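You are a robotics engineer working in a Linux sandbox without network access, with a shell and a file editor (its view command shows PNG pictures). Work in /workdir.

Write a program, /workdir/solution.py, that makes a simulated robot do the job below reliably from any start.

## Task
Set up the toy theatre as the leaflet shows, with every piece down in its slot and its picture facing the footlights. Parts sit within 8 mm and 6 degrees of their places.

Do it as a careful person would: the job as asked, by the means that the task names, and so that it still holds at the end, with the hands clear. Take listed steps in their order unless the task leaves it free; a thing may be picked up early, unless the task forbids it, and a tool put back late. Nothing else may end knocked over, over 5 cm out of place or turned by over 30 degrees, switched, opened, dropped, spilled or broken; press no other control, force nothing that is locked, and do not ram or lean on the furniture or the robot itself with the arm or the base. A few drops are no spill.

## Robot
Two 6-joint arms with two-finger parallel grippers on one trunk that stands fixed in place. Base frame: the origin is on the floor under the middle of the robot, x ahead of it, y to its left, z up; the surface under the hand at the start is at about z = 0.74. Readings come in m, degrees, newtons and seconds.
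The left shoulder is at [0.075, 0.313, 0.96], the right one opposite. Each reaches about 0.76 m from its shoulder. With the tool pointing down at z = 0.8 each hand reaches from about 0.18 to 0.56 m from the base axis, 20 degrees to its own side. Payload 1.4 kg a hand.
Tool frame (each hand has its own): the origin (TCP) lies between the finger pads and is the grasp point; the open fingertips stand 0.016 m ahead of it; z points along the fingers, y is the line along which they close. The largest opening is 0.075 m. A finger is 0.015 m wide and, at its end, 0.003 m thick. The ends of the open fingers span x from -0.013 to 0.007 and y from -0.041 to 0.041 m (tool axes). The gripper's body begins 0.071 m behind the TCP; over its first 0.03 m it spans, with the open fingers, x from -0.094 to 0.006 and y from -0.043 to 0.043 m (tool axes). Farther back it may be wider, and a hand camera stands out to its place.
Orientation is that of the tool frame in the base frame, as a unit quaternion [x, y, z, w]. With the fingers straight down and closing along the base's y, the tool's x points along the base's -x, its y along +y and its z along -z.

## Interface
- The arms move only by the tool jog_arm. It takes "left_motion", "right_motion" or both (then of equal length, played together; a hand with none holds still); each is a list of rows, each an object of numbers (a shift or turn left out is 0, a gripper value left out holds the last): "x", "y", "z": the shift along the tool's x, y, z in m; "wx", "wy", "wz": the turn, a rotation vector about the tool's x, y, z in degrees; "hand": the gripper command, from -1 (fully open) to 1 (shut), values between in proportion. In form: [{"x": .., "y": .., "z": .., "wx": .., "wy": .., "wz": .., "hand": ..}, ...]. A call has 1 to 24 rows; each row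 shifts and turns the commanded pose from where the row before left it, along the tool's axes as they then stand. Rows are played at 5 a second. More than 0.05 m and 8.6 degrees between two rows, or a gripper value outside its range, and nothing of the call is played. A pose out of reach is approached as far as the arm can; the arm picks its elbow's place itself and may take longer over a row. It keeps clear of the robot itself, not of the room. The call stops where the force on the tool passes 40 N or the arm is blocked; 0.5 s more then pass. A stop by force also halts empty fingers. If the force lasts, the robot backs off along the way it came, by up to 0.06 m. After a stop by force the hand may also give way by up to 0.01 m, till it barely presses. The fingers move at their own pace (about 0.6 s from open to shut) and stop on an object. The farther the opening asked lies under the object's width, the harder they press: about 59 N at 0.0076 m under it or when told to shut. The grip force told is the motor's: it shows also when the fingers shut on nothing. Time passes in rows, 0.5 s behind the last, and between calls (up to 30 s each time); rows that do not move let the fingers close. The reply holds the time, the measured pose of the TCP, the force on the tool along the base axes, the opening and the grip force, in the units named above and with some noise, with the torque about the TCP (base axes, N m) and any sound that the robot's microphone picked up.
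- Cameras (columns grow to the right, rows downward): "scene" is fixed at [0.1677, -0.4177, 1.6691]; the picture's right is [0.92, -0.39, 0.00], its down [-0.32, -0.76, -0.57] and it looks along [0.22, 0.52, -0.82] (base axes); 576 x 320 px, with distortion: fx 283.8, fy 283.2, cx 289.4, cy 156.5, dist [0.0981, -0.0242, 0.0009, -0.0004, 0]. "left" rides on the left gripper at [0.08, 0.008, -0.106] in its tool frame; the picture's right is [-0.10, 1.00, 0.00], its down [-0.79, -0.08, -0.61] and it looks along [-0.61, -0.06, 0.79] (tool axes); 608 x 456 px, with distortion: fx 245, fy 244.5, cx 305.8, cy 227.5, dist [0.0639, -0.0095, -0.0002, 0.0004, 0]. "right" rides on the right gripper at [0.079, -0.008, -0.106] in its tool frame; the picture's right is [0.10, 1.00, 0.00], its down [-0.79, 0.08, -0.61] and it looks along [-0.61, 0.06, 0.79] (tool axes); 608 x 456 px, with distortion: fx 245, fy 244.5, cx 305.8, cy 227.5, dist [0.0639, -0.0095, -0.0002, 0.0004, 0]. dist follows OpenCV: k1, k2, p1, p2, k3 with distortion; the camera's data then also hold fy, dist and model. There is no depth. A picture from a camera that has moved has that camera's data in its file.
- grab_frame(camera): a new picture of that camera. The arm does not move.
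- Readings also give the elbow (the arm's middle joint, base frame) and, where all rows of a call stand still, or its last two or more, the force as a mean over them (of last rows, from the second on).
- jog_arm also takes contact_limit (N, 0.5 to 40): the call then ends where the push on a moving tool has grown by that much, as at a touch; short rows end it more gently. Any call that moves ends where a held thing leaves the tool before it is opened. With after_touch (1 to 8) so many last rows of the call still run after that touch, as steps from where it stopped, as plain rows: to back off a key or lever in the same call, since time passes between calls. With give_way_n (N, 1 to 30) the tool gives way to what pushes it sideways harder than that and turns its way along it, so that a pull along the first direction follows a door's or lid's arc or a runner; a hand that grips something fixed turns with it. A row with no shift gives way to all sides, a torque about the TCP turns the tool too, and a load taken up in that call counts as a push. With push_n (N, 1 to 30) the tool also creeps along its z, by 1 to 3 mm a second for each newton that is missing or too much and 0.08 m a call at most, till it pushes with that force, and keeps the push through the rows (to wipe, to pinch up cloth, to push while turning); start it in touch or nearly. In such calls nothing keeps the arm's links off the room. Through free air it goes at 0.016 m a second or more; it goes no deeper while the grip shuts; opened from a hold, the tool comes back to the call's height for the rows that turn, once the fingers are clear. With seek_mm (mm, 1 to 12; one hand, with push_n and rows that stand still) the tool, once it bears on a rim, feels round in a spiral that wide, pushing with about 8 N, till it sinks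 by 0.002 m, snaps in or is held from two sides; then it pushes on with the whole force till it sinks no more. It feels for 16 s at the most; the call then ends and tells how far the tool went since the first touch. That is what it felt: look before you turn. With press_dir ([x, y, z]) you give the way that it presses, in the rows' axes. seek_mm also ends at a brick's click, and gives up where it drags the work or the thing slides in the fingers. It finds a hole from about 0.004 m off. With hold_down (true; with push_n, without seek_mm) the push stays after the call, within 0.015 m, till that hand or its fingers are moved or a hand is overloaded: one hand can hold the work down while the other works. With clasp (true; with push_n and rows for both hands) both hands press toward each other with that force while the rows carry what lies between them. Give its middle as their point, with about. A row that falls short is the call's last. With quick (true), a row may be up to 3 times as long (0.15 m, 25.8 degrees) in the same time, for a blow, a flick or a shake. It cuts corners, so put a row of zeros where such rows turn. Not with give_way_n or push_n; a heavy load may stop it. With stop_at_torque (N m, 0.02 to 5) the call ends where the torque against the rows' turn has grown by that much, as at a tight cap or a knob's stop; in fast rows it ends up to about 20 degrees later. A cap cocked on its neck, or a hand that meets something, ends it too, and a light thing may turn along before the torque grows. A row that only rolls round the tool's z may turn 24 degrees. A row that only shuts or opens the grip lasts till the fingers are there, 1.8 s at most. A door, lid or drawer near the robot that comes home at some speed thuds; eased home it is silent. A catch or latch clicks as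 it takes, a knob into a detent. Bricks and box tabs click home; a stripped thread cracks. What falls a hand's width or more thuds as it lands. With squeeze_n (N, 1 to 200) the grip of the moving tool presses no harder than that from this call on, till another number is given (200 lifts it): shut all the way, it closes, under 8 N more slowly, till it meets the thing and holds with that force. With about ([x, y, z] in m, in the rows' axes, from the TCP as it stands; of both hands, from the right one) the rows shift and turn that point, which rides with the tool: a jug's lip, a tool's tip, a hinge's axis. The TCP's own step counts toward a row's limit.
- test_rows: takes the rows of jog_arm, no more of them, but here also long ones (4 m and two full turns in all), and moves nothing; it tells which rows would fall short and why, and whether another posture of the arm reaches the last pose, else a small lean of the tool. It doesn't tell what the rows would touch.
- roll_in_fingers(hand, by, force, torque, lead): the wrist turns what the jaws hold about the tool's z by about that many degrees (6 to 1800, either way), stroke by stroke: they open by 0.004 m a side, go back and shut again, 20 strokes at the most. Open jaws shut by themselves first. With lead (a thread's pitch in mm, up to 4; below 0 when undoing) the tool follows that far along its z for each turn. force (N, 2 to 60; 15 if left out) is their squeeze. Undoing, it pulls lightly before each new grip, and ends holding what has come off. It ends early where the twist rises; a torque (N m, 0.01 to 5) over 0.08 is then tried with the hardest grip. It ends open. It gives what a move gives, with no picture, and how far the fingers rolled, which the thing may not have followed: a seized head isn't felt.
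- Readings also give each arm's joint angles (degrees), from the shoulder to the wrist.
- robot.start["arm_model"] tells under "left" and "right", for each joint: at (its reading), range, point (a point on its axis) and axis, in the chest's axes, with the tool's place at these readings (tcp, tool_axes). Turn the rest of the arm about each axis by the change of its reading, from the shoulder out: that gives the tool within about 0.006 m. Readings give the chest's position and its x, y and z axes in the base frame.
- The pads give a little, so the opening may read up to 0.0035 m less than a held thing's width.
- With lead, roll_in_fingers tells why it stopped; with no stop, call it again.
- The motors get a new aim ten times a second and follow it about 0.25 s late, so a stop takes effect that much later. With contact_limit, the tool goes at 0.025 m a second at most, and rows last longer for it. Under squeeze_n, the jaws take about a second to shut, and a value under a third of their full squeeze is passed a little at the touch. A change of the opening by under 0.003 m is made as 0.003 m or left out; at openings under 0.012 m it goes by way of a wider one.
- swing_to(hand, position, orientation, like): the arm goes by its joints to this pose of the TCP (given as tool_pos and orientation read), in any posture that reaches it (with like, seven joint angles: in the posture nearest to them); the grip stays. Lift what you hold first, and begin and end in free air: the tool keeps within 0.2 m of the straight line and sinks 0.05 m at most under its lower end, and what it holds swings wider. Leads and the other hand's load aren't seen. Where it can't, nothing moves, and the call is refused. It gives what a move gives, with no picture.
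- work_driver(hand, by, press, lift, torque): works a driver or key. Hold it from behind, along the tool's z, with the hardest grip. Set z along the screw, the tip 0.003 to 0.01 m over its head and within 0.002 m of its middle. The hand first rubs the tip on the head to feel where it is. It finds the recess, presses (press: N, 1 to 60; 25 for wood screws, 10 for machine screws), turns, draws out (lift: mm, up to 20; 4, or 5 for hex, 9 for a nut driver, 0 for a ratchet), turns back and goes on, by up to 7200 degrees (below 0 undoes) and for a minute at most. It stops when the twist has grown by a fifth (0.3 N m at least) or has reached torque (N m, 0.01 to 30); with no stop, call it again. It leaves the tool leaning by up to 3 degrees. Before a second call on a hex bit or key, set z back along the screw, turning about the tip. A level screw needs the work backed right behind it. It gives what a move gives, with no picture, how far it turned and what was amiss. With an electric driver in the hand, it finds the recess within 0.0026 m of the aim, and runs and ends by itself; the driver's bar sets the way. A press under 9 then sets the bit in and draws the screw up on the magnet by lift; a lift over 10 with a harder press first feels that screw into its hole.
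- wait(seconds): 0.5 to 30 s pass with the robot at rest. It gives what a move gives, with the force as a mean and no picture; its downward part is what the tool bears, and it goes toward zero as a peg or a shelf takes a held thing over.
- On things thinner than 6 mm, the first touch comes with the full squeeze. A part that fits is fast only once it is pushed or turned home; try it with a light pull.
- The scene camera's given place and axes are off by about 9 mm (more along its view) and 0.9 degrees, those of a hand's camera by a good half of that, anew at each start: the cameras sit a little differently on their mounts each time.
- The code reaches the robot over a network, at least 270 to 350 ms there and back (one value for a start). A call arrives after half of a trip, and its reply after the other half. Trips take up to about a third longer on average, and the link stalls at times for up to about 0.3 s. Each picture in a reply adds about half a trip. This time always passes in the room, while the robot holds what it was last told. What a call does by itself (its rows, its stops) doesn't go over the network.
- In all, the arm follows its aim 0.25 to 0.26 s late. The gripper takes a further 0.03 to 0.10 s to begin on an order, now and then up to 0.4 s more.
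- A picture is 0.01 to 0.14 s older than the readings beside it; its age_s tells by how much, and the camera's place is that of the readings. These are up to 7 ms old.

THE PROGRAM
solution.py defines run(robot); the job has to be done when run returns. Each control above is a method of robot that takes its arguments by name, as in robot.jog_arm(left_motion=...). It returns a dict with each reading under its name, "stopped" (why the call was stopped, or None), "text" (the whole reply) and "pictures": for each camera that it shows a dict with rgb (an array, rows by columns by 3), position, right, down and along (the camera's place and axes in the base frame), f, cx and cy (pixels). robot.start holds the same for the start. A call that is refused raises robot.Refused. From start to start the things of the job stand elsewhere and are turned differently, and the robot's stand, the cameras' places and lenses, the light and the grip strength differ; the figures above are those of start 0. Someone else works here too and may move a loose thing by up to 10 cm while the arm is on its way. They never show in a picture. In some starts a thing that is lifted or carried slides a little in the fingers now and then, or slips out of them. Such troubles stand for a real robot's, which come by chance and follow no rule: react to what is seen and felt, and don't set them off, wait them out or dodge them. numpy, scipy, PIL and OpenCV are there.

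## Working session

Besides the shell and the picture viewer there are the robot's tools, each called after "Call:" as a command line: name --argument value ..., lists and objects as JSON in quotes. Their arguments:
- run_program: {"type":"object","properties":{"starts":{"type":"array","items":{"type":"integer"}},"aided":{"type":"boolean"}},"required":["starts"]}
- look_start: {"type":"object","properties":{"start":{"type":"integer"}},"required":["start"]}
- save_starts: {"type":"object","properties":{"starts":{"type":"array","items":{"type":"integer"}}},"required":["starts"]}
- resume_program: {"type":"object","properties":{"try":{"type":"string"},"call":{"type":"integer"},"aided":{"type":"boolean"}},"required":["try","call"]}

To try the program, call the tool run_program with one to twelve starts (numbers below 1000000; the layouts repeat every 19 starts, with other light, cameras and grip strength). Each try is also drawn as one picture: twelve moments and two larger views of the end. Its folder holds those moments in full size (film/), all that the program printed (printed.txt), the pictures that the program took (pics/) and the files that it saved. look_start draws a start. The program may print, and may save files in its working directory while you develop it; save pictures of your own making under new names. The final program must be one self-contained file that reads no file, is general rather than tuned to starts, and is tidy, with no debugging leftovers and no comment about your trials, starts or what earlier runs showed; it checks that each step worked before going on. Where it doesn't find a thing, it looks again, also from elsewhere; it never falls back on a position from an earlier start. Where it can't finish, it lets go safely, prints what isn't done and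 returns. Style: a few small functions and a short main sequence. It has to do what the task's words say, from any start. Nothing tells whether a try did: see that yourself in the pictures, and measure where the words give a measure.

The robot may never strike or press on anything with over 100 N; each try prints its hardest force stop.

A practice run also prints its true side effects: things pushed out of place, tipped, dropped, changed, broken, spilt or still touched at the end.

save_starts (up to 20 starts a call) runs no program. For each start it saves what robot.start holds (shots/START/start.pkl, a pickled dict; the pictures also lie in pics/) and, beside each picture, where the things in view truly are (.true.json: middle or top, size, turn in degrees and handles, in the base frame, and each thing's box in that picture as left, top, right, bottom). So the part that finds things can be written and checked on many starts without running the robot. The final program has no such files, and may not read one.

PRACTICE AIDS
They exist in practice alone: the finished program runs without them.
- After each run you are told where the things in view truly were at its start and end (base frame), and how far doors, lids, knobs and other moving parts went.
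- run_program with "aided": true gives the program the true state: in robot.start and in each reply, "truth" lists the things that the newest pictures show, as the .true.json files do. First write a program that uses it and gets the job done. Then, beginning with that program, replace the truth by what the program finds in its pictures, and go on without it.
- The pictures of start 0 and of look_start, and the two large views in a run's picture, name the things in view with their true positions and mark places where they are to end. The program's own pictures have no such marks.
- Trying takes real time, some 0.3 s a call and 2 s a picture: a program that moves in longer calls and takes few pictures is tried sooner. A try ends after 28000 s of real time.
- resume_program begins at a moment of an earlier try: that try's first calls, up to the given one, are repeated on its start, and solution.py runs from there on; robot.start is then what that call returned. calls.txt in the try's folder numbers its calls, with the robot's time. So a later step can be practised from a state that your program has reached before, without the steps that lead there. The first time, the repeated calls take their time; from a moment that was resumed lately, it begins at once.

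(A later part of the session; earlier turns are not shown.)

```bash
cd /workdir && cat src/80_grips.py src/84_fallen.py src/85_finding.py
```

```text
# ---------------------------------------------------------------- choosing grips
# Costs come in arrays with a row for each arm and a column for each grip. What can't be done costs infinity.

REGRIP, HANDOVER, BY_EDGES, LAST_RESORT = 5.0, 9.0, 12.0, 150.0
LEEWAY = 0.0025


def tool_at(point, y, z):
    pose = rigid(point)
    pose[:3, :3] = np.c_[np.cross(y, z), y, z]
    return pose


def spots_near_outline(shape, step, least, most):
    """Points of a grid in a cutout's middle plane that lie so far outside its outline."""
    spots = step * np.stack(np.meshgrid(np.arange(-75, 76), np.arange(-15, 101), [0.0]), -1).reshape(-1, 3)
    away = shape.read(shape.field, spots)
    return spots[(away > least) & (away < most)]


def face_grips(shape):
    """Grips that pinch a cutout by its faces: the best one for each slant of the hand and each stretch of the outline."""
    spots = spots_near_outline(shape, 0.004, -0.015, 0.005)
    pad = np.stack(np.meshgrid([-0.009, -0.003, 0.003], [0.0], [-0.006, 0.001, 0.008, 0.014]), -1).reshape(-1, 3)
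    hand, best = hand_balls(0.005), {}
    for slant, flip in product(range(-110, 111, 10), (1, -1)):
        turn = tool_at(np.zeros(3), flip * UP, np.array([np.sin(slant * DEG), -np.cos(slant * DEG), 0]))
        cover = np.mean(shape.read(shape.field, spots[:, None] + carried(turn, pad)) < -0.001, 1)
        balls = spots[:, None] + carried(turn, hand[:, :3])
        body = (shape.distance(balls) - hand[:, 3])[:, hand[:, 2] < -0.06].min(1)
        over_foot = (balls[..., 1] - hand[:, 3]).min(1)
        faults = 3 * (1 - cover) + 12 * np.abs(spots[:, 0]) + 0.003 * abs(slant) + 0.008 / np.clip(over_foot, MM, 0.02)
        for i in sorted(np.flatnonzero((cover > 0.45) & (body > 0.008) & (over_foot > 0.004)), key=lambda i: -faults[i]):
            best[(slant, flip, *np.round(10 * spots[i, :2] / norm(shape.high - shape.low)))] = shifted(turn, spots[i]), faults[i], 0.005
    return list(best.values())


def edge_grips(shape):
    """Grips that take a fallen cutout from above by two opposite edges: the best one for each part of it."""
    def away(points):
        return shape.read(shape.field, points)

    spots = spots_near_outline(shape, 0.002, 0.0035, 0.006)
    outward = unit(np.stack([away(spots + step) - away(spots - step) for step in 0.003 * np.eye(3)], -1))
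    bend = np.abs(sum(away(spots + sign * 0.008 * np.cross(outward, UP)) - away(spots) for sign in (-1, 1)))
    middles, ways, widths = (spots[:, None] + spots) / 2, unit(spots[:, None] - spots), cdist(spots, spots) - away(spots)[:, None] - away(spots)
    square = (ways * outward[:, None]).sum(2) * (away(spots[:, None] + 0.008 * ways) > 0.007)
    faults = 6 + 30 * (2 - square - square.T) + 300 * (bend[:, None] + bend) + 30 * norm(middles - shape.middle)
    pairs = np.argwhere((np.minimum(square, square.T) > 0.95) & (widths > 0.012) & (widths < 0.067) & (away(middles) < -0.004) & (faults < 11))
    best = {(*np.round(middles[i, j] / 0.03), *np.round(ways[i, j])): (i, j) for i, j in pairs[np.argsort(-faults[tuple(pairs.T)])]}
    return [(tool_at(middles[at], ways[at], side * UP) @ rigid(turn=(0, slant * DEG, 0)) @ rigid((0, 0, -0.017 - 0.07 * MM * abs(slant))),
             faults[at] + 0.05 * abs(slant), widths[at]) for at in best.values() for side in (-1, 1) for slant in (-20, 0, 20)]


def lamp_grips():
    """Grips that take a footlight by its barrel, or else by its bulb or its peg."""
    kinds = [(slant, 0.0075, 0.0125, 0, 2 * LAMP.RADIUS) for slant in range(-40, 41, 10)]
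    kinds += [(sign * slant, 0.01, 0.0115, 1, 2 * LAMP.RADIUS) for slant in range(45, 70, 5) for sign in (-1, 1)]
    kinds += [(sign * slant, 0.0055 - 0.002 * sign, 0.01, 1, 2 * LAMP.RADIUS) for slant in range(70, 131, 10) for sign in (-1, 1)]
    kinds += [(slant, LAMP.BULB, 0.012, 4, 2 * LAMP.BULB_RADIUS) for slant in range(-40, 41, 10)]
    kinds += [(slant, -0.0105, 0.01, 1, 2 * LAMP.PEG_RADIUS) for slant in range(80, 211, 10)]
    return [(rigid((0, height, 0), (0, 0, slant * DEG)) @ tool_at((0, back, 0), UP, [0, -1, 0]), fault + 0.01 * abs(slant), width)
            for slant, height, back, fault, width in kinds]


def fitting_slots(name):
    """The slots or sockets that a part fits, as names of boards and places on them."""
    if name in LAMPS:
        return [('stage', standing(*place)) for place in LAMP_SEATS] + [(board, standing(*LAMP_STOCK)) for board in HOLDERS]
    own = CUTOUTS[name]
    if len(own.tabs) > 1:
        fits = [(own, 0)]
    else:
        fits = [(piece, middle) for piece in CUTOUTS.values() for middle, length in piece.tabs if 0 <= length - own.tabs[0][1] <= 10]
    return [(board, standing(x + middle, y) @ rigid(turn=(0, turn, 0)))
            for piece, middle in fits for board, x, y in (piece.stock, ('stage', *piece.seat)) for turn in (0, np.pi)]


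def hand_and_wrist(width):
    """Balls that fill a hand, half way between holding a thing of this width and letting it go, and the room that its wrist needs."""
    return np.vstack([hand_balls(width + AJAR / 2), [-WRIST_TO_TCP[0], 0, -0.2, 0.085]])


class Part:
    """Something to be seated: its place on the stage, the turns that leave it as it is, and its grips (tool poses in its own axes)."""

    def __init__(self, name, place):
        self.name, self.shape, self.seat, self.slots = name, SHAPES[name], standing(*place), fitting_slots(name)
        self.is_lamp, self.depth = self.shape is LAMP, -self.shape.low[1]
        self.turns = np.array([rigid(turn=(0, turn * DEG, 0)) for turn in range(0, 360 if self.is_lamp else 1, 10)])
        self.grips, self.faults, self.widths = map(np.array, zip(*(lamp_grips() if self.is_lamp else face_grips(self.shape) + edge_grips(self.shape))))
        self.points = self.shape.balls()[0]
        self.outline = self.points[::1 + len(self.points) // 40]
        self.feet = self.points[self.points[:, 1] < self.points[:, 1].min() + MM]

    def by_edges(self, width):
        return not self.is_lamp and width > 0.01

    @contextmanager
    def trying(self, index):
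        """A grip, and those like it, become less likely to be chosen again; the more so if it ends in trouble."""
        grip = self.grips[index]
        alike = (norm(self.grips[:, :3, 3] - grip[:3, 3]) < 0.02) & (self.grips[:, :3, 2] @ grip[:3, 2] > 0.96)
        self.faults += 4 * alike
        yield
        self.faults -= 3.5 * alike

    @cached_property
    def hands(self):
        return np.array([carried(grip, hand_and_wrist(width)[:, :3]) for grip, width in zip(self.grips, self.widths)])

    def handover_costs(self, grip, width):
        """For each turn and grip, the cost of taking it while the other hand has the given one."""
        hand = hand_and_wrist(width)
        gaps = [(cdist(self.hands.reshape(-1, 3), carried(turn.T @ grip, hand[:, :3])) - hand[:, 3]).min(1) for turn in self.turns]
        gaps = (np.reshape(gaps, (len(gaps), -1, len(hand))) - hand[:, 3]).min(2)
        return np.where(gaps > (0.008 if self.is_lamp else 0.012), HANDOVER + 0.08 / np.clip(gaps, MM, 0.05), np.inf)

    @cached_property
    def all_handover_costs(self):
        return np.array([self.handover_costs(grip, width).min(0) for grip, width in zip(self.grips, self.widths)])


def strain(space, poses):
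    """What speaks against each column of tool poses: nearness to a joint's limit or to a thing."""
    q = space.arm.reach(poses)
    room, clear = space.arm.room(q).min(0), np.zeros(q.shape[1])
    reached = room > 2 * DEG
    clear[reached] = space.clearance(q[:, reached].reshape(-1, 6)).reshape(len(q), -1).min(0)
    return np.where(clear > 1.5 * MM, 10 * MM / np.maximum(clear, MM) + 8 * DEG / np.maximum(room, DEG), np.inf)


def working_strain(arm, part, tools, width, leeway=0):
    """The strain of taking a part, or of leaving it, with the tool at each of these poses.

    A grip that a hand already has gets some leeway: the part may drop the last bit, and the hand needs less room to come and go.
    """
    space = Space(arm, None, width + AJAR, without=arm.scene.things[part.name])
    poses = [shifted(tools, UP * leeway), shifted(tools, UP * (part.depth + 0.008 - 2 * leeway)), tools @ shifted(BACK_OFF, 6 * leeway * UP)]
    return strain(space, np.reshape(poses, (3, -1, 4, 4))).reshape(tools.shape[:-2]) + BY_EDGES * part.by_edges(width)


def costs_at(shop, part, pose):
    costs, widths = np.zeros((2, len(part.grips))), np.round(part.widths / 0.003) * 0.003
    for (row, arm), width in product(enumerate(shop.arms.values()), set(widths)):
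        costs[row, widths == width] = working_strain(arm, part, pose @ part.turns[:, None] @ part.grips[widths == width], width).min(0)
    return costs


def best_turn(arm, part, pose, index=None):
    """The strain of a grip, or of the one that the hand has, on a part at a pose; and the turn of the part that suits it best."""
    grip, width = arm.grip() if index is None else (part.grips[index], part.widths[index])
    costs = working_strain(arm, part, pose @ part.turns @ grip, width, LEEWAY * (index is None))
    return costs.min(), part.turns[np.argmin(costs)]


def gap_around(shop, points, but):
    return min(shape.distance(carried(inverse(pose), points)).min()
               for shape, pose in [(thing.shape, thing.pose()) for thing in shop.things.values() if thing not in but] + [STAND])


def lying_places(shop, lamp):
    """Poses of a footlight that lies, turned in various ways, on the freest spot of the table at either side and in the middle."""
    def freedom(spot):
        return min(gap_around(shop, spot[None], [shop.things[lamp.name]]), -shop.table.beyond(spot) / 2, 0.07) - 0.1 * abs(spot[0] - 0.3)

    spots = Table.GRID[np.abs(Table.GRID[:, 0] - 0.35) < 0.12] + UP * LAMP.RADIUS
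    best = [max(spots[np.abs(spots[:, 1] - y) < 0.18], key=freedom) for y in (-0.35, 0, 0.35)]
    return [rigid(spot, (0, 0, turn * DEG)) for spot in best if freedom(spot) > 0.02 for turn in range(0, 360, 45)]


def free_slots(shop, part):
    places = [(shop.things[name], place) for name, place in part.slots]
    return [(board, place) for board, place in places
            if gap_around(shop, carried(board.pose() @ place, part.points), (shop.things.get(part.name), board)) > 0.015]


def rests(shop, part):
    """Where a part can wait while the grip is changed: in a slot or socket, or on the table. As boards and places on them."""
    return free_slots(shop, part) + [(None, pose) for pose in (lying_places(shop, part) if part.is_lamp else [])]


def pose_on(board, place):
    return board.pose() @ place if board else place


def detours(shop, part):
    """The cost of the cheapest way to the seat, by rests and handovers: from each grip, and from each rest."""
    def resting():
        return REGRIP + (leaving + part.faults + onward).min((1, 2)) + [board in (stage, None) for board, _ in places]

    stage, places = shop.things['stage'], rests(shop, part)
    onward = costs_at(shop, part, stage.pose() @ part.seat)
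    leaving = np.reshape([costs_at(shop, part, pose_on(*rest)) for rest in places], (-1, *onward.shape))
    for _ in range(4):
        handing = (part.all_handover_costs + (part.faults + onward[::-1])[:, None]).min(2)
        onward = np.min([onward, handing, *(leaving + resting()[:, None, None])], 0)
    return onward, zip(places, resting())


def first_grip(shop, part):
    """The cost of the cheapest way from where a part is to its seat, and the arm and the index of the grip that it begins with."""
    taking = costs_at(shop, part, shop.things[part.name].pose()) + part.faults
    onward = costs_at(shop, part, shop.things['stage'].pose() @ part.seat)
    if (taking + onward).min() > taking.min() + onward.min() + REGRIP + 2:
        onward = detours(shop, part)[0]
    side, index = np.unravel_index(np.argmin(taking + onward), taking.shape)
    return (taking + onward).min(), list(shop.arms.values())[side], index


def random_poses(low, high, count):
    poses = np.tile(np.eye(4), (count, 1, 1))
    poses[:, :3, :3], poses[:, :3, 3] = Rotation.from_quat(RNG.standard_normal((count, 4))).as_matrix(), RNG.uniform(low, high, (count, 3))
    return poses


def meeting(giver, taker, grip, width):
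    """A posture in which one arm holds a thing out so that the other can take it with this grip."""
    thing = giver.load
    tools = random_poses((0.22, -0.25, 0.88), (0.5, 0.25, 1.2), 60000)
    ways = [np.array([poses, poses @ BACK_OFF]) for poses in (tools, tools @ thing.local @ grip)]
    postures = [arm.reach(way) for arm, way in zip((giver, taker), ways)]
    room = np.minimum(giver.room(postures[0]), taker.room(postures[1])).min(0)
    good = np.argsort(-room)[:min(250, (room > 5 * DEG).sum())]
    spaces = Space(giver), Space(taker, None, width + AJAR, without=thing)
    costs = sum(3 * strain(space, way[:, good]) for space, way in zip(spaces, ways)) + norm((postures[0][0, good] - giver.q) * LEVERS)
    costs += 10 * tools[good, 2, 3]
    for i in good[np.argsort(costs)][:np.isfinite(costs).sum()]:
        both = giver.balls(postures[0][:, i], None, LINK_ROOM), taker.balls(postures[1][:, i], width + AJAR)
        if gap_between(*((centres.reshape(-1, 3), np.tile(radii, 2)) for centres, radii in both)) > 0.002:
            return postures[0][0, i]
    raise Trouble('the hands have no place to meet')


# ---------------------------------------------------------------- where a fallen cutout may lie

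def placed(poses, points):
    """Points as each of many poses carries them."""
    return points @ np.swapaxes(poses[:, :3, :3], 1, 2) + poses[:, None, :3, 3]


def over_ground_by(scene, shape, poses):
    """For each pose of a shape, how far it could sink before it touches the table or a board."""
    points, radii = shape.balls()
    points = placed(poses, points)
    return (points[..., 2] - radii - ground_level(scene, points)).min(1)


class Clues:
    """The sharp edges that a view shows where the known things would leave bare wood."""
    HEADINGS = 8

    def __init__(self, view):
        self.view, self.camera = view, view.frame.pose()
        rays = view.rays(np.stack(np.meshgrid(*map(np.arange, view.size)), -1))
        depth, ink = view.frame.scene.cast(self.camera[:3, 3], rays)
        ink[view.frame.scene.table.beyond(self.camera[:3, 3] + depth[:, None] * rays) > -0.03] = INK['unknown']
        ink = ink.reshape(view.clear.shape)
        bare = view.clear * sum(cv2.erode(np.uint8(ink == INK[name]), np.ones((7, 7))) for name in ('table', 'pine', 'pine_side', 'oak'))
        self.depth = np.float32(depth * bare.ravel())
        fine, coarse = (np.array([cv2.Sobel(cv2.GaussianBlur(view.tones, (0, 0), blur), cv2.CV_32F, *order, scale=1 / 8)
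                                  for order in ((1, 0), (0, 1))]) for blur in (0.9, 3))
        sharpness = norm(np.hypot(*fine)) - norm(np.hypot(*coarse))
        found = (sharpness > 0.008 + 1.5 * np.median(norm(np.hypot(*fine))[view.clear > 0])) & (bare > 0)
        heading = np.angle(((fine[0] + 1j * fine[1]) ** 2).sum(2)) / 2 + np.pi / 2
        self.spots, self.headings = np.argwhere(found)[:, ::-1], heading[found]
        self.away = np.ravel([cv2.distanceTransform(np.uint8(~found | (np.abs(np.sin(heading - angle)) > 0.4)), cv2.DIST_L2, 3)
                              for angle in np.arange(self.HEADINGS) * np.pi / self.HEADINGS])

    def evidence(self, poses, points, ways, slack):
        """For each pose of an outline, how much of it runs along these edges, give or take some slack, and how much doesn't."""
        poses = np.float32(inverse(self.camera) @ poses)
        local, ahead = placed(poses, points), placed(poses, points + ways * MM)
        spots, depth = self.view.project(local), local[..., 2].clip(0.01)
        course, cells = self.view.project(ahead) - spots, self.view.cells(spots)
        layers = np.round(np.arctan2(course[..., 1], course[..., 0]) * self.HEADINGS / np.pi).astype(np.int32) % self.HEADINGS
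        away = self.away[layers * len(self.depth) + cells] / (1 + slack * self.view.focal[0] / depth)
        weights = (depth > 0.03) * (depth < self.depth[cells] + 0.01) * np.minimum(norm(course), 0.6) / 0.6
        facing = np.abs((unit(poses[:, :3, 3]) * poses[:, :3, 2]).sum(1))
        return (weights * (1.5 / (1 + away ** 2) - 0.5)).mean(1) * np.minimum(2 * facing, 1)

    def guesses(self, shape, points, ways, count):
        """Poses of a cutout that lies or leans, each with some point of its outline along one of these edges."""
        edge, own = RNG.integers(len(self.spots), size=count), RNG.integers(len(points), size=count)
        rays = self.view.rays(self.spots[edge])
        across = np.cross(rays, self.view.rays(self.spots[edge] + np.c_[np.cos(self.headings[edge]), np.sin(self.headings[edge])]))
        normals = unit(UP + RNG.standard_normal((count, 3)) * RNG.choice([0, 0.3, 1, 3], (count, 1))) * RNG.choice([-1, 1], (count, 1))
        along = unit(np.cross(normals, across)) * RNG.choice([-1, 1], (count, 1))
        poses = np.tile(np.eye(4), (count, 1, 1))
        own_axes = np.stack([ways, np.cross(UP, ways), UP + 0 * ways], 1)[own]
        poses[:, :3, :3] = np.stack([along, np.cross(normals, along), normals], 2) @ own_axes
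        poses[:, :3, 3] = on_level(self.camera[:3, 3], rays, TABLE_Z + 0.04) - np.einsum('nij,nj->ni', poses[:, :3, :3], points[own])
        for _ in range(2):
            poses[:, :3, 3] -= rays * (over_ground_by(self.view.frame.scene, shape, poses) / np.minimum(rays[:, 2], -0.1))[:, None]
        return poses


def likely_poses(shop, part, clues, former):
    """The poses of a lost cutout that explain the clues best, with their scores; from former poses, and guesses in the newest view."""
    def score(poses, slack):
        middles = placed(poses, shape.middle[None])[:, 0]
        floating = over_ground_by(shop.scene, shape, poses) / 0.04
        prior = -0.3 * norm(middles - shop.last_places[part.name]) - floating ** 2 - 10 * np.maximum(shop.table.beyond(middles), 0)
        prior -= 0.3 * sum(np.exp(-(norm(middles - place) / 0.08) ** 2) for place in shop.visited)
        return prior + sum(clue.evidence(poses, points, ways, slack) for clue in clues)

    def best(poses, scores, count):
        order = np.argsort(-scores)[:count]
        return poses[order], scores[order]

    shape, ring = part.shape, np.c_[part.shape.outline, np.zeros(len(part.shape.outline))]
    points, ways = along_lines(ring, np.roll(ring, 1, 0))
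    points, ways, pool = np.float32(points[::len(points) // 64]), np.float32(ways[::len(points) // 64]), [former]
    for clue in clues[-2:] * 8:
        if len(clue.spots):
            guesses = clue.guesses(shape, points, ways, 5000)
            pool.append(best(guesses, clue.evidence(guesses, points, ways, 0.005), 20)[0])
    poses = np.vstack(pool)
    for size in np.geomspace(1, 0.1, 30):
        steps = RNG.standard_normal((len(poses), 10, 6)) * spread(8, 10) * size * RNG.uniform(size=(len(poses), 10, 1)) * (np.arange(10) > 0)[:, None]
        tries = np.repeat(poses @ rigid(shape.middle), 10, 0)
        tries[:, :3, :3] = Rotation.from_rotvec(steps[..., 3:].reshape(-1, 3)).as_matrix() @ tries[:, :3, :3]
        tries = shifted(tries, steps[..., :3].reshape(-1, 3)) @ rigid(-shape.middle)
        options = score(tries, 0.002 + 0.006 * size).reshape(-1, 10)
        poses, scores = best(tries[10 * np.arange(len(poses)) + options.argmax(1)], options.max(1), max(40, int(0.92 * len(poses))))
    return poses, scores


def settle(thing):
    """A cutout that lies touches the ground wherever it is close to it."""
    points, radii = thing.shape.balls()
    points = carried(thing.pose(), points)
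    gaps = points[:, 2] - radii - ground_level(thing.scene, points)
    touching = np.abs(gaps) < 3.5 * MM
    if touching.any() and abs(thing.pose()[2, 2]) > 0.7:
        thing.scene.know(np.array([carried_twists(thing.twists(), point)[2] for point in points[touching]]), -gaps[touching], 1.5 * MM)


# ---------------------------------------------------------------- finding things

AROUND = unit(np.array([(np.cos(turn), np.sin(turn), 1.1) for turn in np.arange(6) * np.pi / 3]))


class Swung(Trouble):
    """A load isn't where the hand should hold it."""


def survey(shop):
    """Looks over the table with both hands. The turns of the wrists also show how the arms stand off their readings."""
    for arm in shop.arms.values():
        for swing, roll in SIDES[arm.side] * np.array([(-45, -60), (-10, -80), (15, 30)]):
            shop.go(arm, np.array([swing, -8, 95, 80, 0, roll]) * DEG)
            shop.look(arm.side)
        shop.rest(arm)


def find_boards(shop):
    """Makes sure that it is known where the stage and the holders stand."""
    for attempt in range(3):
        if shop.lost - {'leaflet'}:
            shop.look('scene')
        for name in sorted(shop.lost - {'leaflet'}):
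            if name in shop.lost:
                last = shop.things[name].pose()[:2, 3] if name in shop.things else LIKELY[name][:2]
                shop.watch(shop.free_arms(), np.r_[last, 0.8] + RNG.uniform(-0.15, 0.15, (20, 3)) * [1, 1, 0], AROUND[3 - attempt], 0.35)
    if shop.lost - {'leaflet'}:
        raise Trouble(f'not found: {", ".join(shop.lost)}')


def explore(shop, name):
    """Looks at spots that no picture has shown, first around a lost thing's last place. Those that stay hidden are given up in time."""
    if not len(shop.unseen()):
        shop.seen[:], shop.visited = 0, shop.visited[::2]
    spots = shop.unseen()
    away = norm(Table.GRID[spots] - shop.last_places[name]) if name in shop.last_places else 0
    spots = spots[np.argsort(away + RNG.uniform(0, 0.15, len(spots)))[:40]]
    shop.seen[spots] += 0.4
    return shop.watch(shop.free_arms(), over_ground(shop.scene, Table.GRID[spots], 0.012), AROUND, 0.35)


def find_lamp(shop, part):
    """Takes a close look at whatever may be a bulb, and then at the parts of the table that no picture has shown."""
    def promise(contrast, place):
        return contrast * 0.6 ** sum(norm(place[:2] - other[:2]) < 0.035 for other in shop.visited)

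    def is_new(place):
        return all(norm(place[:2] - shop.things[name].pose()[:2, 3]) > 0.035 for name in LAMPS if name in shop.things)

    for _ in range(20):
        options = [(promise(contrast, place), place) for contrast, place in shop.bulbs if is_new(place)]
        worth, place = max(options, key=lambda option: option[0], default=(0, None))
        if worth > (0.25 if len(shop.unseen()) >= 10 else 0.15):
            view = shop.watch(shop.free_arms(), place + np.array([[0, 0, 0], [0, 0, -0.015]]), RNG.permutation(AROUND)[:3], 0.17)
            places = [place] + [bulb for _, bulb in bulbs(view) if norm(bulb - place) < 0.06][:4]
            shop.visited.append(place)
        else:
            view = explore(shop, part.name)
            places = [bulb for _, bulb in bulbs(view) if is_new(bulb)][:3]
        if search_lamp(view, part.name, places):
            return
    raise Trouble(f'the {part.name} was not found')


def find_cutout(shop, part):
    """Looks for a lost cutout in the slots close by, then wherever the clues so far put it, and else at what hasn't been seen yet."""
    def look_at(pose):
        shop.visited.append(carried(pose, part.shape.middle))
        facings = unit(np.array([pose[:3, 2], -pose[:3, 2]]) + RNG.uniform(-0.5, 0.5, 3))
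        return shop.watch(shop.free_arms(), carried(pose, part.outline), facings, 0.2 + 0.3 * norm(part.shape.high))

    slots = [board.pose() @ place for board, place in free_slots(shop, part)]
    slots = [pose for pose in slots if norm(carried(pose, part.shape.middle) - shop.last_places[part.name]) < 0.11]
    clues, poses, scores = [Clues(shop.look('scene'))], np.array(slots + [rigid(shop.last_places[part.name])]), [len(slots)]
    for _ in range(12):
        view = look_at(poses[0]) if scores[0] > 0.25 else explore(shop, part.name)
        clues.append(Clues(view))
        poses, scores = likely_poses(shop, part, clues, poses)
        sides = [poses[0], poses[0] @ rigid(turn=(0, np.pi, 0))] if scores[0] > 0.9 else []
        if search(view, part.name, sides + slots, spread([5, 5, 3], 3), 15):
            return settle(shop.things[part.name])
    raise Trouble(f'the {part.name} was not found')


def examine(shop, arm, part, pose, others_goal=None):
    """Looks closely at a part that is, or will be, at a pose; at its picture if that can be seen."""
    normal = pose[:3, 2]
    facings = unit(AROUND - 0.4 * UP) if part.is_lamp else np.array([normal, -0.6 * normal])
    return shop.watch([arm], carried(pose, part.outline), facings, 0.15 + 0.3 * norm(part.shape.high), others_goal)


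def confirm(shop, view, thing):
    """A thing that a view should show, and doesn't, counts as lost. A board that is out of the view is checked from above."""
    root = thing.parent if isinstance(thing.parent, Frame) else thing
    if shop.holding(root):
        if view.shares.get(root, 1) < 0.55:
            raise Swung(f'the {root.name} is not seen in the hand')
    elif (shop.look('scene') if root.name in BOARDS and root not in view.shares else view).shares.get(root, root.name not in BOARDS) < 0.6:
        shop.lose(root)
        raise Trouble(f'the {root.name} is not seen where it was')
```

```bash
cd /workdir && cat src/90_actions.py src/99_main.py
```

```text
# ---------------------------------------------------------------- handling things

TAPS = [np.sqrt(max(n - 1, 0)) * MM * np.array([np.sin(2.4 * n), np.cos(2.4 * n)]) for n in range(10)]
PRESSES = np.array([(1, 0), (8, 1), (15, 2)]) * MM
IN_HAND = spread([1.2, 0.2, 1.2], [0.3, 1.2, 0.3])


def near(shop, arm, tool):
    """Brings an arm to the open space that is nearest to a tool pose."""
    q = arm.reach(tool)
    if arm.room(q) < 0:
        raise Trouble(f'a place is beyond the {arm.side} arm')
    shop.go(arm, way_out(Space(arm, shop.other(arm) if shop.other(arm).load else None), q)[0][-1])


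def grasp(shop, arm, part, index, turn=np.eye(4)):
    """Shuts a hand on a part, and returns the grip as it came out. For a grip by the edges the fingertips feel for the ground."""
    thing, grip, width = shop.things[part.name], turn @ part.grips[index], part.widths[index]
    by_edges = part.by_edges(width)
    arm.set_gap(width + AJAR)
    near(shop, arm, thing.pose() @ grip @ BACK_OFF)
    view = shop.look(arm.side)
    if not shop.holding(thing):
        confirm(shop, view, thing)
    shop.go(arm, arm.reach(thing.pose() @ grip @ BACK_OFF))
    shop.look(arm.side)
    arm.line(thing.pose() @ grip @ rigid((0, 0, 0.007 * by_edges)), 0.005, free=not by_edges)
    arm.set_gap(0)
    if abs(arm.gap + MM - width) > (7 if by_edges else 2.2) * MM:
        arm.release()
        view = examine(shop, arm, part, thing.pose())
        confirm(shop, view, thing)
        if view.shares.get(thing, 1) < 0.45:
            shop.lose(thing)
        raise Trouble(f'the fingers missed the {part.name}')
    miss = twist_between(thing.pose() @ grip, arm.pose()) * [1, 0, 1, 0, 1, 0]
    return grip @ rigid(miss[:3], miss[3:])


def hold(arm, thing, grip):
    thing.put(arm.link, inverse(grip), spread(0, 2) if thing.shape is LAMP else spread(2, 4) * (arm.gap > 0.01))
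    thing.doubt(IN_HAND, arm.pose())
    arm.load, arm.setbacks = thing, 0
    arm.servo.doubt(0.15 * DEG)


def raised(shop, arm, tool, least, more):
    """A tool pose, raised by a least height, and by as much more as there is room for."""
    poses = np.array([shifted(tool, UP * height) for height in np.linspace(least, least + more, 7)])
    free = (arm.room(arm.reach(poses)) > DEG) & (Space(arm, shop.other(arm)).clearance(arm.reach(poses)) > 1.5 * MM)
    return poses[np.argmin(np.r_[free[1:], False])]


def can_lift(arm, height):
    return arm.room(arm.reach(shifted(arm.pose(), UP * height))) > 0


def lift(shop, arm, least):
    """Raises a load straight up, with some height to spare, since the arm sags and the load may tilt."""
    goal = raised(shop, arm, arm.pose(), least, 0.024)
    for _ in range(2):
        if goal[2, 3] - arm.pose()[2, 3] > 0.005:
            arm.line(goal, 0.005)


def take(shop, part):
    cost, arm, index = first_grip(shop, part)
    if np.isinf(cost):
        raise Trouble(f'the {part.name} cannot be reached')
    with part.trying(index):
        thing = shop.things[part.name]
        grip = grasp(shop, arm, part, index, best_turn(arm, part, thing.pose(), index)[1])
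        if not can_lift(arm, part.depth + 0.008):
            arm.release()
            raise Trouble(f'the {part.name} cannot be lifted by this grip')
        hold(arm, thing, grip)
        lift(shop, arm, part.depth + 0.008)


def hand_over(shop, giver, part, index):
    thing, taker = giver.load, shop.other(giver)
    turn = part.turns[np.argmin(part.handover_costs(*giver.grip())[:, index])]
    with part.trying(index):
        shop.go(giver, meeting(giver, taker, turn @ part.grips[index], part.widths[index]))
        confirm(shop, examine(shop, taker, part, thing.pose()), thing)
        hold(taker, thing, grasp(shop, taker, part, index, turn))
        giver.release()


def lay_down(shop, arm, part, pose):
    thing = arm.load
    pose = pose @ best_turn(arm, part, pose)[1]
    near(shop, arm, shifted(pose @ inverse(thing.local), UP * 0.015))
    shop.look(arm.side)
    arm.line([shifted(pose @ inverse(thing.local), UP * z) for z in (0.015, MM)], 0.004)
    put_loose(shop.scene, part.name, pose).may_have_slid(3, 6)
    arm.release()


def off_place(part, pose, place):
    """Where a part's feet are, from their place at the bottom of a slot: how far aside they are, and how high the highest is."""
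    offsets = carried(pose, part.feet) - carried(place, part.feet)
    return offsets[:, :2].mean(0), offsets[:, 2].max()


def insert(shop, arm, part, board, place):
    """Lowers a held part lightly into a slot. Where it meets the rim, it is lifted and tried again, each time a little farther aside.

    Once it has found the slot's mouth, it is pressed home from there.
    """
    def tool(height, aside=(0, 0)):
        return board.pose() @ rigid((*aside, height)) @ place @ turn @ inverse(thing.local)

    def offset():
        return off_place(part, inverse(board.pose()) @ thing.pose(), place)

    def hovering():
        return raised(shop, arm, tool(part.depth), 0.003, 0.009)

    def watch_from_aside():
        return examine(shop, shop.other(arm), part, tool(part.depth) @ thing.local, arm.reach(tool(part.depth)))

    thing, watcher, drift = arm.load, shop.watcher(arm), np.zeros(2)
    turn = best_turn(arm, part, board.pose() @ place)[1]
    near(shop, arm, hovering())
    view = shop.look(arm.side)
    if watcher is not arm:
        view = watch_from_aside()
        confirm(shop, view, thing)
    confirm(shop, view, board)
    if np.isinf(working_strain(arm, part, tool(0), arm.gap + MM, LEEWAY)):
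        raise Trouble(f'the {part.name} has shifted in the fingers')
    shop.go(arm, arm.reach(hovering()))
    for count, spot in enumerate(TAPS):
        aside = spot - drift
        if count % 3 == 1 and watcher is arm:
            watch_from_aside()
        shop.look(arm.side)
        arm.line(tool(part.depth + 0.005, aside), 0.003)
        confirm(shop, shop.look(watcher.side), board)
        arm.line([tool(part.depth + 0.002, aside), tool(part.depth - 0.01, aside)], 0.003, free=False)
        for lead, wiggle in PRESSES:
            shop.look(watcher.side)
            mouth, height = offset()
            if height > part.depth - 0.0016:
                break
            arm.line([tool(z, mouth + wiggle * way) for z, way in zip(np.linspace(height, -lead, len(RING)), RING)], free=False)
            if offset()[1] < 0.004:
                thing.put(board, place, IN_SLOT)
                arm.release()
                return check_slot(shop, part, board, place)
        drift = np.clip(drift + 0.5 * (mouth - spot), -0.008, 0.008)
        arm.line(raised(shop, arm, arm.pose(), part.depth + 0.004 - offset()[1], 0.009), 0.004)
    arm.setbacks += 2
    raise Trouble(f'the {part.name} does not go into its slot')


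def sits_in(shop, part, board, place):
    """Tells whether a part, as last seen, is down in a slot; if so, it goes with that board from now on."""
    thing = shop.things[part.name]
    local = inverse(board.pose()) @ thing.pose()
    if off_place(part, local, place)[1] > 0.004 or norm(carried(local, part.points) - carried(place, part.points)).mean() > 0.007:
        return False
    thing.put(board, shifted(place, [local[0, 3] - place[0, 3], 0, 0]), IN_SLOT)
    return True


def check_slot(shop, part, board, place):
    """Measures whether a part has come to rest down in a slot."""
    thing = shop.things[part.name]
    arms = sorted(shop.arms.values(), key=lambda arm: -norm(arm.pose()[:3, 3] - thing.pose()[:3, 3]))
    for attempt, arm in enumerate(arms[:1] + arms[::-1]):
        thing.put(board, place, spread([2, 4, 1], 1.5))
        view = examine(shop, arm, part, thing.pose()) if attempt else shop.look(arm.side)
        confirm(shop, view, board)
        if view.shares.get(thing, 0) > 0.65:
            if sits_in(shop, part, board, place):
                return
            raise Trouble(f'the {part.name} is not down in its slot')
    shop.lose(thing)
    raise Trouble(f'the {part.name} is not seen in its slot')


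def carry_on(shop, arm, part):
    """Seats a held part, or else changes the grip in the cheapest way. Tells whether the part is seated.

    The more setbacks there have been with this grip, the sooner another way is tried.
    """
    stage = shop.things['stage']
    direct = best_turn(arm, part, stage.pose() @ part.seat)[0] + 6 * arm.setbacks
    options = [(direct, insert, (stage, part.seat)), (LAST_RESORT, put_aside, ())]
    if direct > REGRIP + 3:
        onward, from_rests = detours(shop, part)
        for (board, place), cost in from_rests:
            cost += best_turn(arm, part, pose_on(board, place))[0] + RNG.uniform(2, 5) * arm.setbacks
            options.append((cost, insert, (board, place)) if board else (cost, lay_down, (place,)))
        costs = part.handover_costs(*arm.grip()).min(0) + part.faults + onward[list(SIDES).index(shop.other(arm).side)]
        options.append((costs.min(), hand_over, (np.argmin(costs),)))
    _, action, arguments = best = min(options, key=lambda option: option[0])
    arm.setbacks += 1
    action(shop, arm, part, *arguments)
    return best is options[0]


def put_aside(shop, arm, part):
    """Leaves a held part on a free spot of the table, as low down as the grip allows."""
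    poses = random_poses((0.2, -0.55, 0), (0.55, 0.55, 0), 5000)
    poses = poses[shop.table.beyond(poses[:, :3, :3] @ part.shape.middle + poses[:, :3, 3]) < -0.06]
    poses[:, 2, 3] = TABLE_Z + (LAMP.RADIUS if part.is_lamp else 0.003) - (poses[:, 2, :3] @ part.points.T).min(1)
    heights = poses[:, 2, 3] + poses[:, 2, :3] @ part.points.mean(0)
    costs = strain(Space(arm), shifted(poses @ inverse(arm.load.local), UP * 0.006)[None]) + 100 * heights
    if np.isinf(costs.min()):
        raise Trouble(f'there is no room for the {part.name}')
    lay_down(shop, arm, part, poses[np.argmin(costs)])


def secure(shop, arm):
    """A load that is gone, or that can't be drawn out of a slot, is given up as lost. One that is low down is lifted clear."""
    thing = arm.load
    arm.jog([{}], may_stop=True)
    sunk = -over_ground_by(shop.scene, thing.shape, thing.pose()[None])[0]
    if arm.gap < 2 * MM:
        shop.lose(thing)
        arm.load = None
    elif sunk > 0 and not can_lift(arm, sunk + 0.004):
        shop.lose(thing)
        arm.release()
    elif sunk > -0.002:
        lift(shop, arm, sunk + 0.004)


def find_load(shop, arm):
    """Finds how far a cutout has swung round in the fingers, without moving it."""
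    thing, tool = arm.load, arm.pose()
    poses = [tool @ rigid(turn=(0, turn * DEG, 0)) @ thing.local for turn in range(0, 360, 15)]
    around = np.array([carried(pose, thing.shape.middle) for pose in poses])
    for facing in (None, tool[:3, 1], -tool[:3, 1]):
        view = shop.look('scene') if facing is None else shop.watch(shop.free_arms(), around, facing, 0.3)
        if search(view, thing.name, poses, spread([6, 6, 1], [1, 1, 8]), 15):
            return hold(arm, thing, inverse(thing.pose()) @ tool)


def recover(shop, trouble):
    """Sees to what the hands hold, and parks an empty one that may be barring the way."""
    for arm in shop.arms.values():
        with suppress(Trouble):
            if arm.load:
                secure(shop, arm)
            elif isinstance(trouble, NoWay):
                shop.rest(arm)
            if arm.load and isinstance(trouble, Swung) and arm.gap < 0.01:
                find_load(shop, arm)


# ---------------------------------------------------------------- bringing a board within reach

SLIDE_LIMIT, TURN_LIMIT = 0.042, 22


def awkwardness(shop, board, parts, enough=np.inf):
    """How far it goes beyond an easy reach to take the parts from a board or from beside it, or to seat them on it, each in its turn."""
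    before, stage, total = shop.scene.state(), shop.things['stage'], 0
    for part in parts:
        thing = shop.things[part.name]
        if (board in (stage, thing.parent) or thing.parent is None) and total < enough:
            costs = costs_at(shop, part, stage.pose() @ part.seat if board is stage else thing.pose()) + part.faults - part.faults.min()
            total += np.clip(costs.min() - 3.5, 0, 15)
        thing.parent, thing.local = stage, part.seat
    shop.scene.restore(before)
    return total


def slides_freely(shop, board, goal):
    moving, way = shop.scene.with_riders(board), twist_between(board.pose(), goal)
    points = np.vstack([board.shape.edges(None)[0][::5]] + [carried(thing.local, thing.shape.balls()[0]) for thing in moving[1:]])
    gaps = [gap_around(shop, carried(board.pose() @ rigid(way[:3] * t, way[3:] * t), points), moving) for t in np.linspace(0, 1, 4)]
    return min(gaps) > min(gaps[0] - MM, 0.01)


def best_handle(shop, board, goal, parts):
    """The cost of sliding a board by a cutout that stands in it, with the arm, that part and the index of the grip.

    The pinch bears little torque, so the grip should lie on the line along which the table's friction acts.
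    """
    start, way, options = board.pose(), twist_between(board.pose(), goal), [(np.inf,)]
    pull = np.r_[way[:2], 0.15 ** 2 * way[5]] / np.hypot(norm(way[:2]), 0.15 * way[5])
    for part, arm in product(parts, shop.arms.values()):
        thing = shop.things.get(part.name)
        if thing and thing.parent is board and not part.is_lamp:
            x, y, height = (thing.local @ part.grips)[:, :3, 3].T
            costs = np.where(part.widths < 0.01, part.faults / 3, np.inf) + 60 * np.abs(pull[2] - x * pull[1] + y * pull[0]) + 40 * height
            for board.local in (goal, start):
                tools = thing.pose() @ part.grips
                costs += strain(Space(arm, None, 0.005 + AJAR, without=thing), np.array([tools, tools @ BACK_OFF]))
            options.append((costs.min(), arm, part, np.argmin(costs)))
    return min(options, key=lambda option: option[0])


def better_place(shop, board, parts, left):
    """A place close to a board's own from which its parts are easier to reach, and the handle to slide it by; or None."""
    start, home, best = board.pose(), shop.homes.get(board.name, board.pose()), None
    least = awkwardness(shop, board, left)
    shifts = [np.zeros(3)] + [size * SLIDE_LIMIT * np.array([-np.cos(a), np.sin(a), 0]) for size in (0.5, 1) for a in np.arange(-2, 3) * 35 * DEG]
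    for shift, turn in product(shifts if least > 2 else [], np.array([0, -0.5, 0.5, -1, 1]) * TURN_LIMIT * DEG):
        goal = shifted(home @ rigid(turn=(0, 0, turn)), shift)
        if norm(twist_between(start, goal) * [1, 1, 0, 0, 0, 0.15]) > 0.01 and slides_freely(shop, board, goal):
            board.local = goal
            cost = 1 + awkwardness(shop, board, left, least)
            board.local = start
            handle = best_handle(shop, board, goal, parts) if cost < least else (np.inf,)
            if cost + handle[0] / 4 < least:
                least, best = cost + handle[0] / 4, (goal, *handle[1:])
    return best


def slide(shop, board, goal, arm, part, index):
    """Slides a board over the table. The soft arm lags behind its aim, so the aim is carried on by what is still missing."""
    with part.trying(index):
        grasp(shop, arm, part, index)
    shop.homes.setdefault(board.name, board.pose())
    held, lead = inverse(board.pose()) @ arm.pose(), np.eye(4)
    try:
        for _ in range(3):
            arm.line(goal @ lead @ held, 0.003, free=False)
            x, y, _, _, _, turn = twist_between(board.pose(), arm.pose() @ inverse(held))
            board.local = board.local @ rigid((x, y, 0), (0, 0, turn))
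            board.may_have_slid(6, 3)
            confirm(shop, shop.look(arm.side), board)
            x, y, _, _, _, turn = twist_between(board.pose(), goal)
            if np.hypot(x, y) < 0.004 and abs(turn) < 2.5 * DEG:
                break
            lead = lead @ rigid(0.7 * np.clip([x, y, 0], -0.015, 0.015), (0, 0, 0.7 * np.clip(turn, -8 * DEG, 8 * DEG)))
    finally:
        arm.line(arm.pose(), free=False)
        arm.release()
        board.may_have_slid(2, 1)
    shop.look(arm.side)


def bring_within_reach(shop, parts, left):
    for name in ('stage', *HOLDERS):
        plan = better_place(shop, shop.things[name], parts, left)
        if plan:
            slide(shop, shop.things[name], *plan)


# ---------------------------------------------------------------- the job

def share_out_sockets(shop, lamps):
    """Gives each footlight the socket that makes the two easiest to seat."""
    def effort(places):
        for lamp, place in zip(lamps, places):
            lamp.seat = standing(*place)
        return sum(min(first_grip(shop, lamp)[0], 100) for lamp in lamps)

    effort(min(permutations(LAMP_SEATS), key=effort))


def advance(shop, parts, left):
    """Takes the next step with the first of the parts that are left. Tells whether that part is now seated."""
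    part = left[0]
    for name in BOARDS:
        if name in shop.things:
            shop.things[name].may_have_slid(0.7, 0.2)
    find_boards(shop)
    for missing in parts:
        if missing.name not in shop.things:
            (find_lamp if missing.is_lamp else find_cutout)(shop, missing)
            any(sits_in(shop, missing, *slot) for slot in free_slots(shop, missing))
    arm = shop.holding(shop.things[part.name])
    if arm:
        return carry_on(shop, arm, part)
    if sits_in(shop, part, shop.things['stage'], part.seat):
        check_slot(shop, part, shop.things['stage'], part.seat)
        return True
    if left[:2] == parts[:2]:
        share_out_sockets(shop, parts[:2])
    if shop.things[part.name].parent and not part.is_lamp:
        bring_within_reach(shop, parts, left)
    elif np.isinf(first_grip(shop, part)[0]):
        bring_within_reach(shop, parts, [part])
    take(shop, part)
    return False


def install(shop, parts, left):
    """Works on the first of the parts that are left until it is seated. Tells whether that came about."""
    for _ in range(30):
        try:
            if advance(shop, parts, left):
                return True
        except Trouble as trouble:
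            print(f'{left[0].name}: {trouble}')
            recover(shop, trouble)
    return False


def work_through(shop, parts, left):
    """Seats parts in their order for as long as that goes. Returns those that are left."""
    while left and install(shop, parts, left):
        left = left[1:]
    return left


def doubtful(shop, parts):
    """Looks over the whole theatre from the footlights' side. Returns the parts that don't show where they were seated."""
    things, views = [shop.things[part.name] for part in parts], []
    middles = np.array([carried(thing.pose(), thing.shape.middle) for thing in things])
    for arm in shop.free_arms():
        with suppress(Trouble):
            views.append(shop.watch([arm], middles, unit(things[-1].pose()[:3, 2] + UP), 0.3))
            shop.rest(arm)
    return [part for part, thing in zip(parts, things) if max((view.shares[thing] for view in views if thing in view.shares), default=1) < 0.4]


def finish(shop, left):
    """Lays down what a hand still holds, and takes both hands away."""
    for arm in shop.arms.values():
        try:
            if arm.load:
                put_aside(shop, arm, left[0])
            shop.rest(arm, swings=(65, 45, 25))
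        except Trouble as trouble:
            print(f'The {arm.side} hand could not be cleared: {trouble}')


def run(robot):
    shop = Workshop(robot)
    parts = [Part(name, place) for name, place in zip(LAMPS, LAMP_SEATS)] + [Part(name, piece.seat) for name, piece in CUTOUTS.items()]
    for camera in ('scene', 'left', 'right'):
        shop.look(camera, robot.start['pictures'][camera])
    with suppress(Trouble):
        survey(shop)
    left = work_through(shop, parts, parts) or work_through(shop, parts, doubtful(shop, parts))
    finish(shop, left)
    print('Not done: ' + ', '.join(part.name for part in left) if left else 'The theatre is set up.')
```

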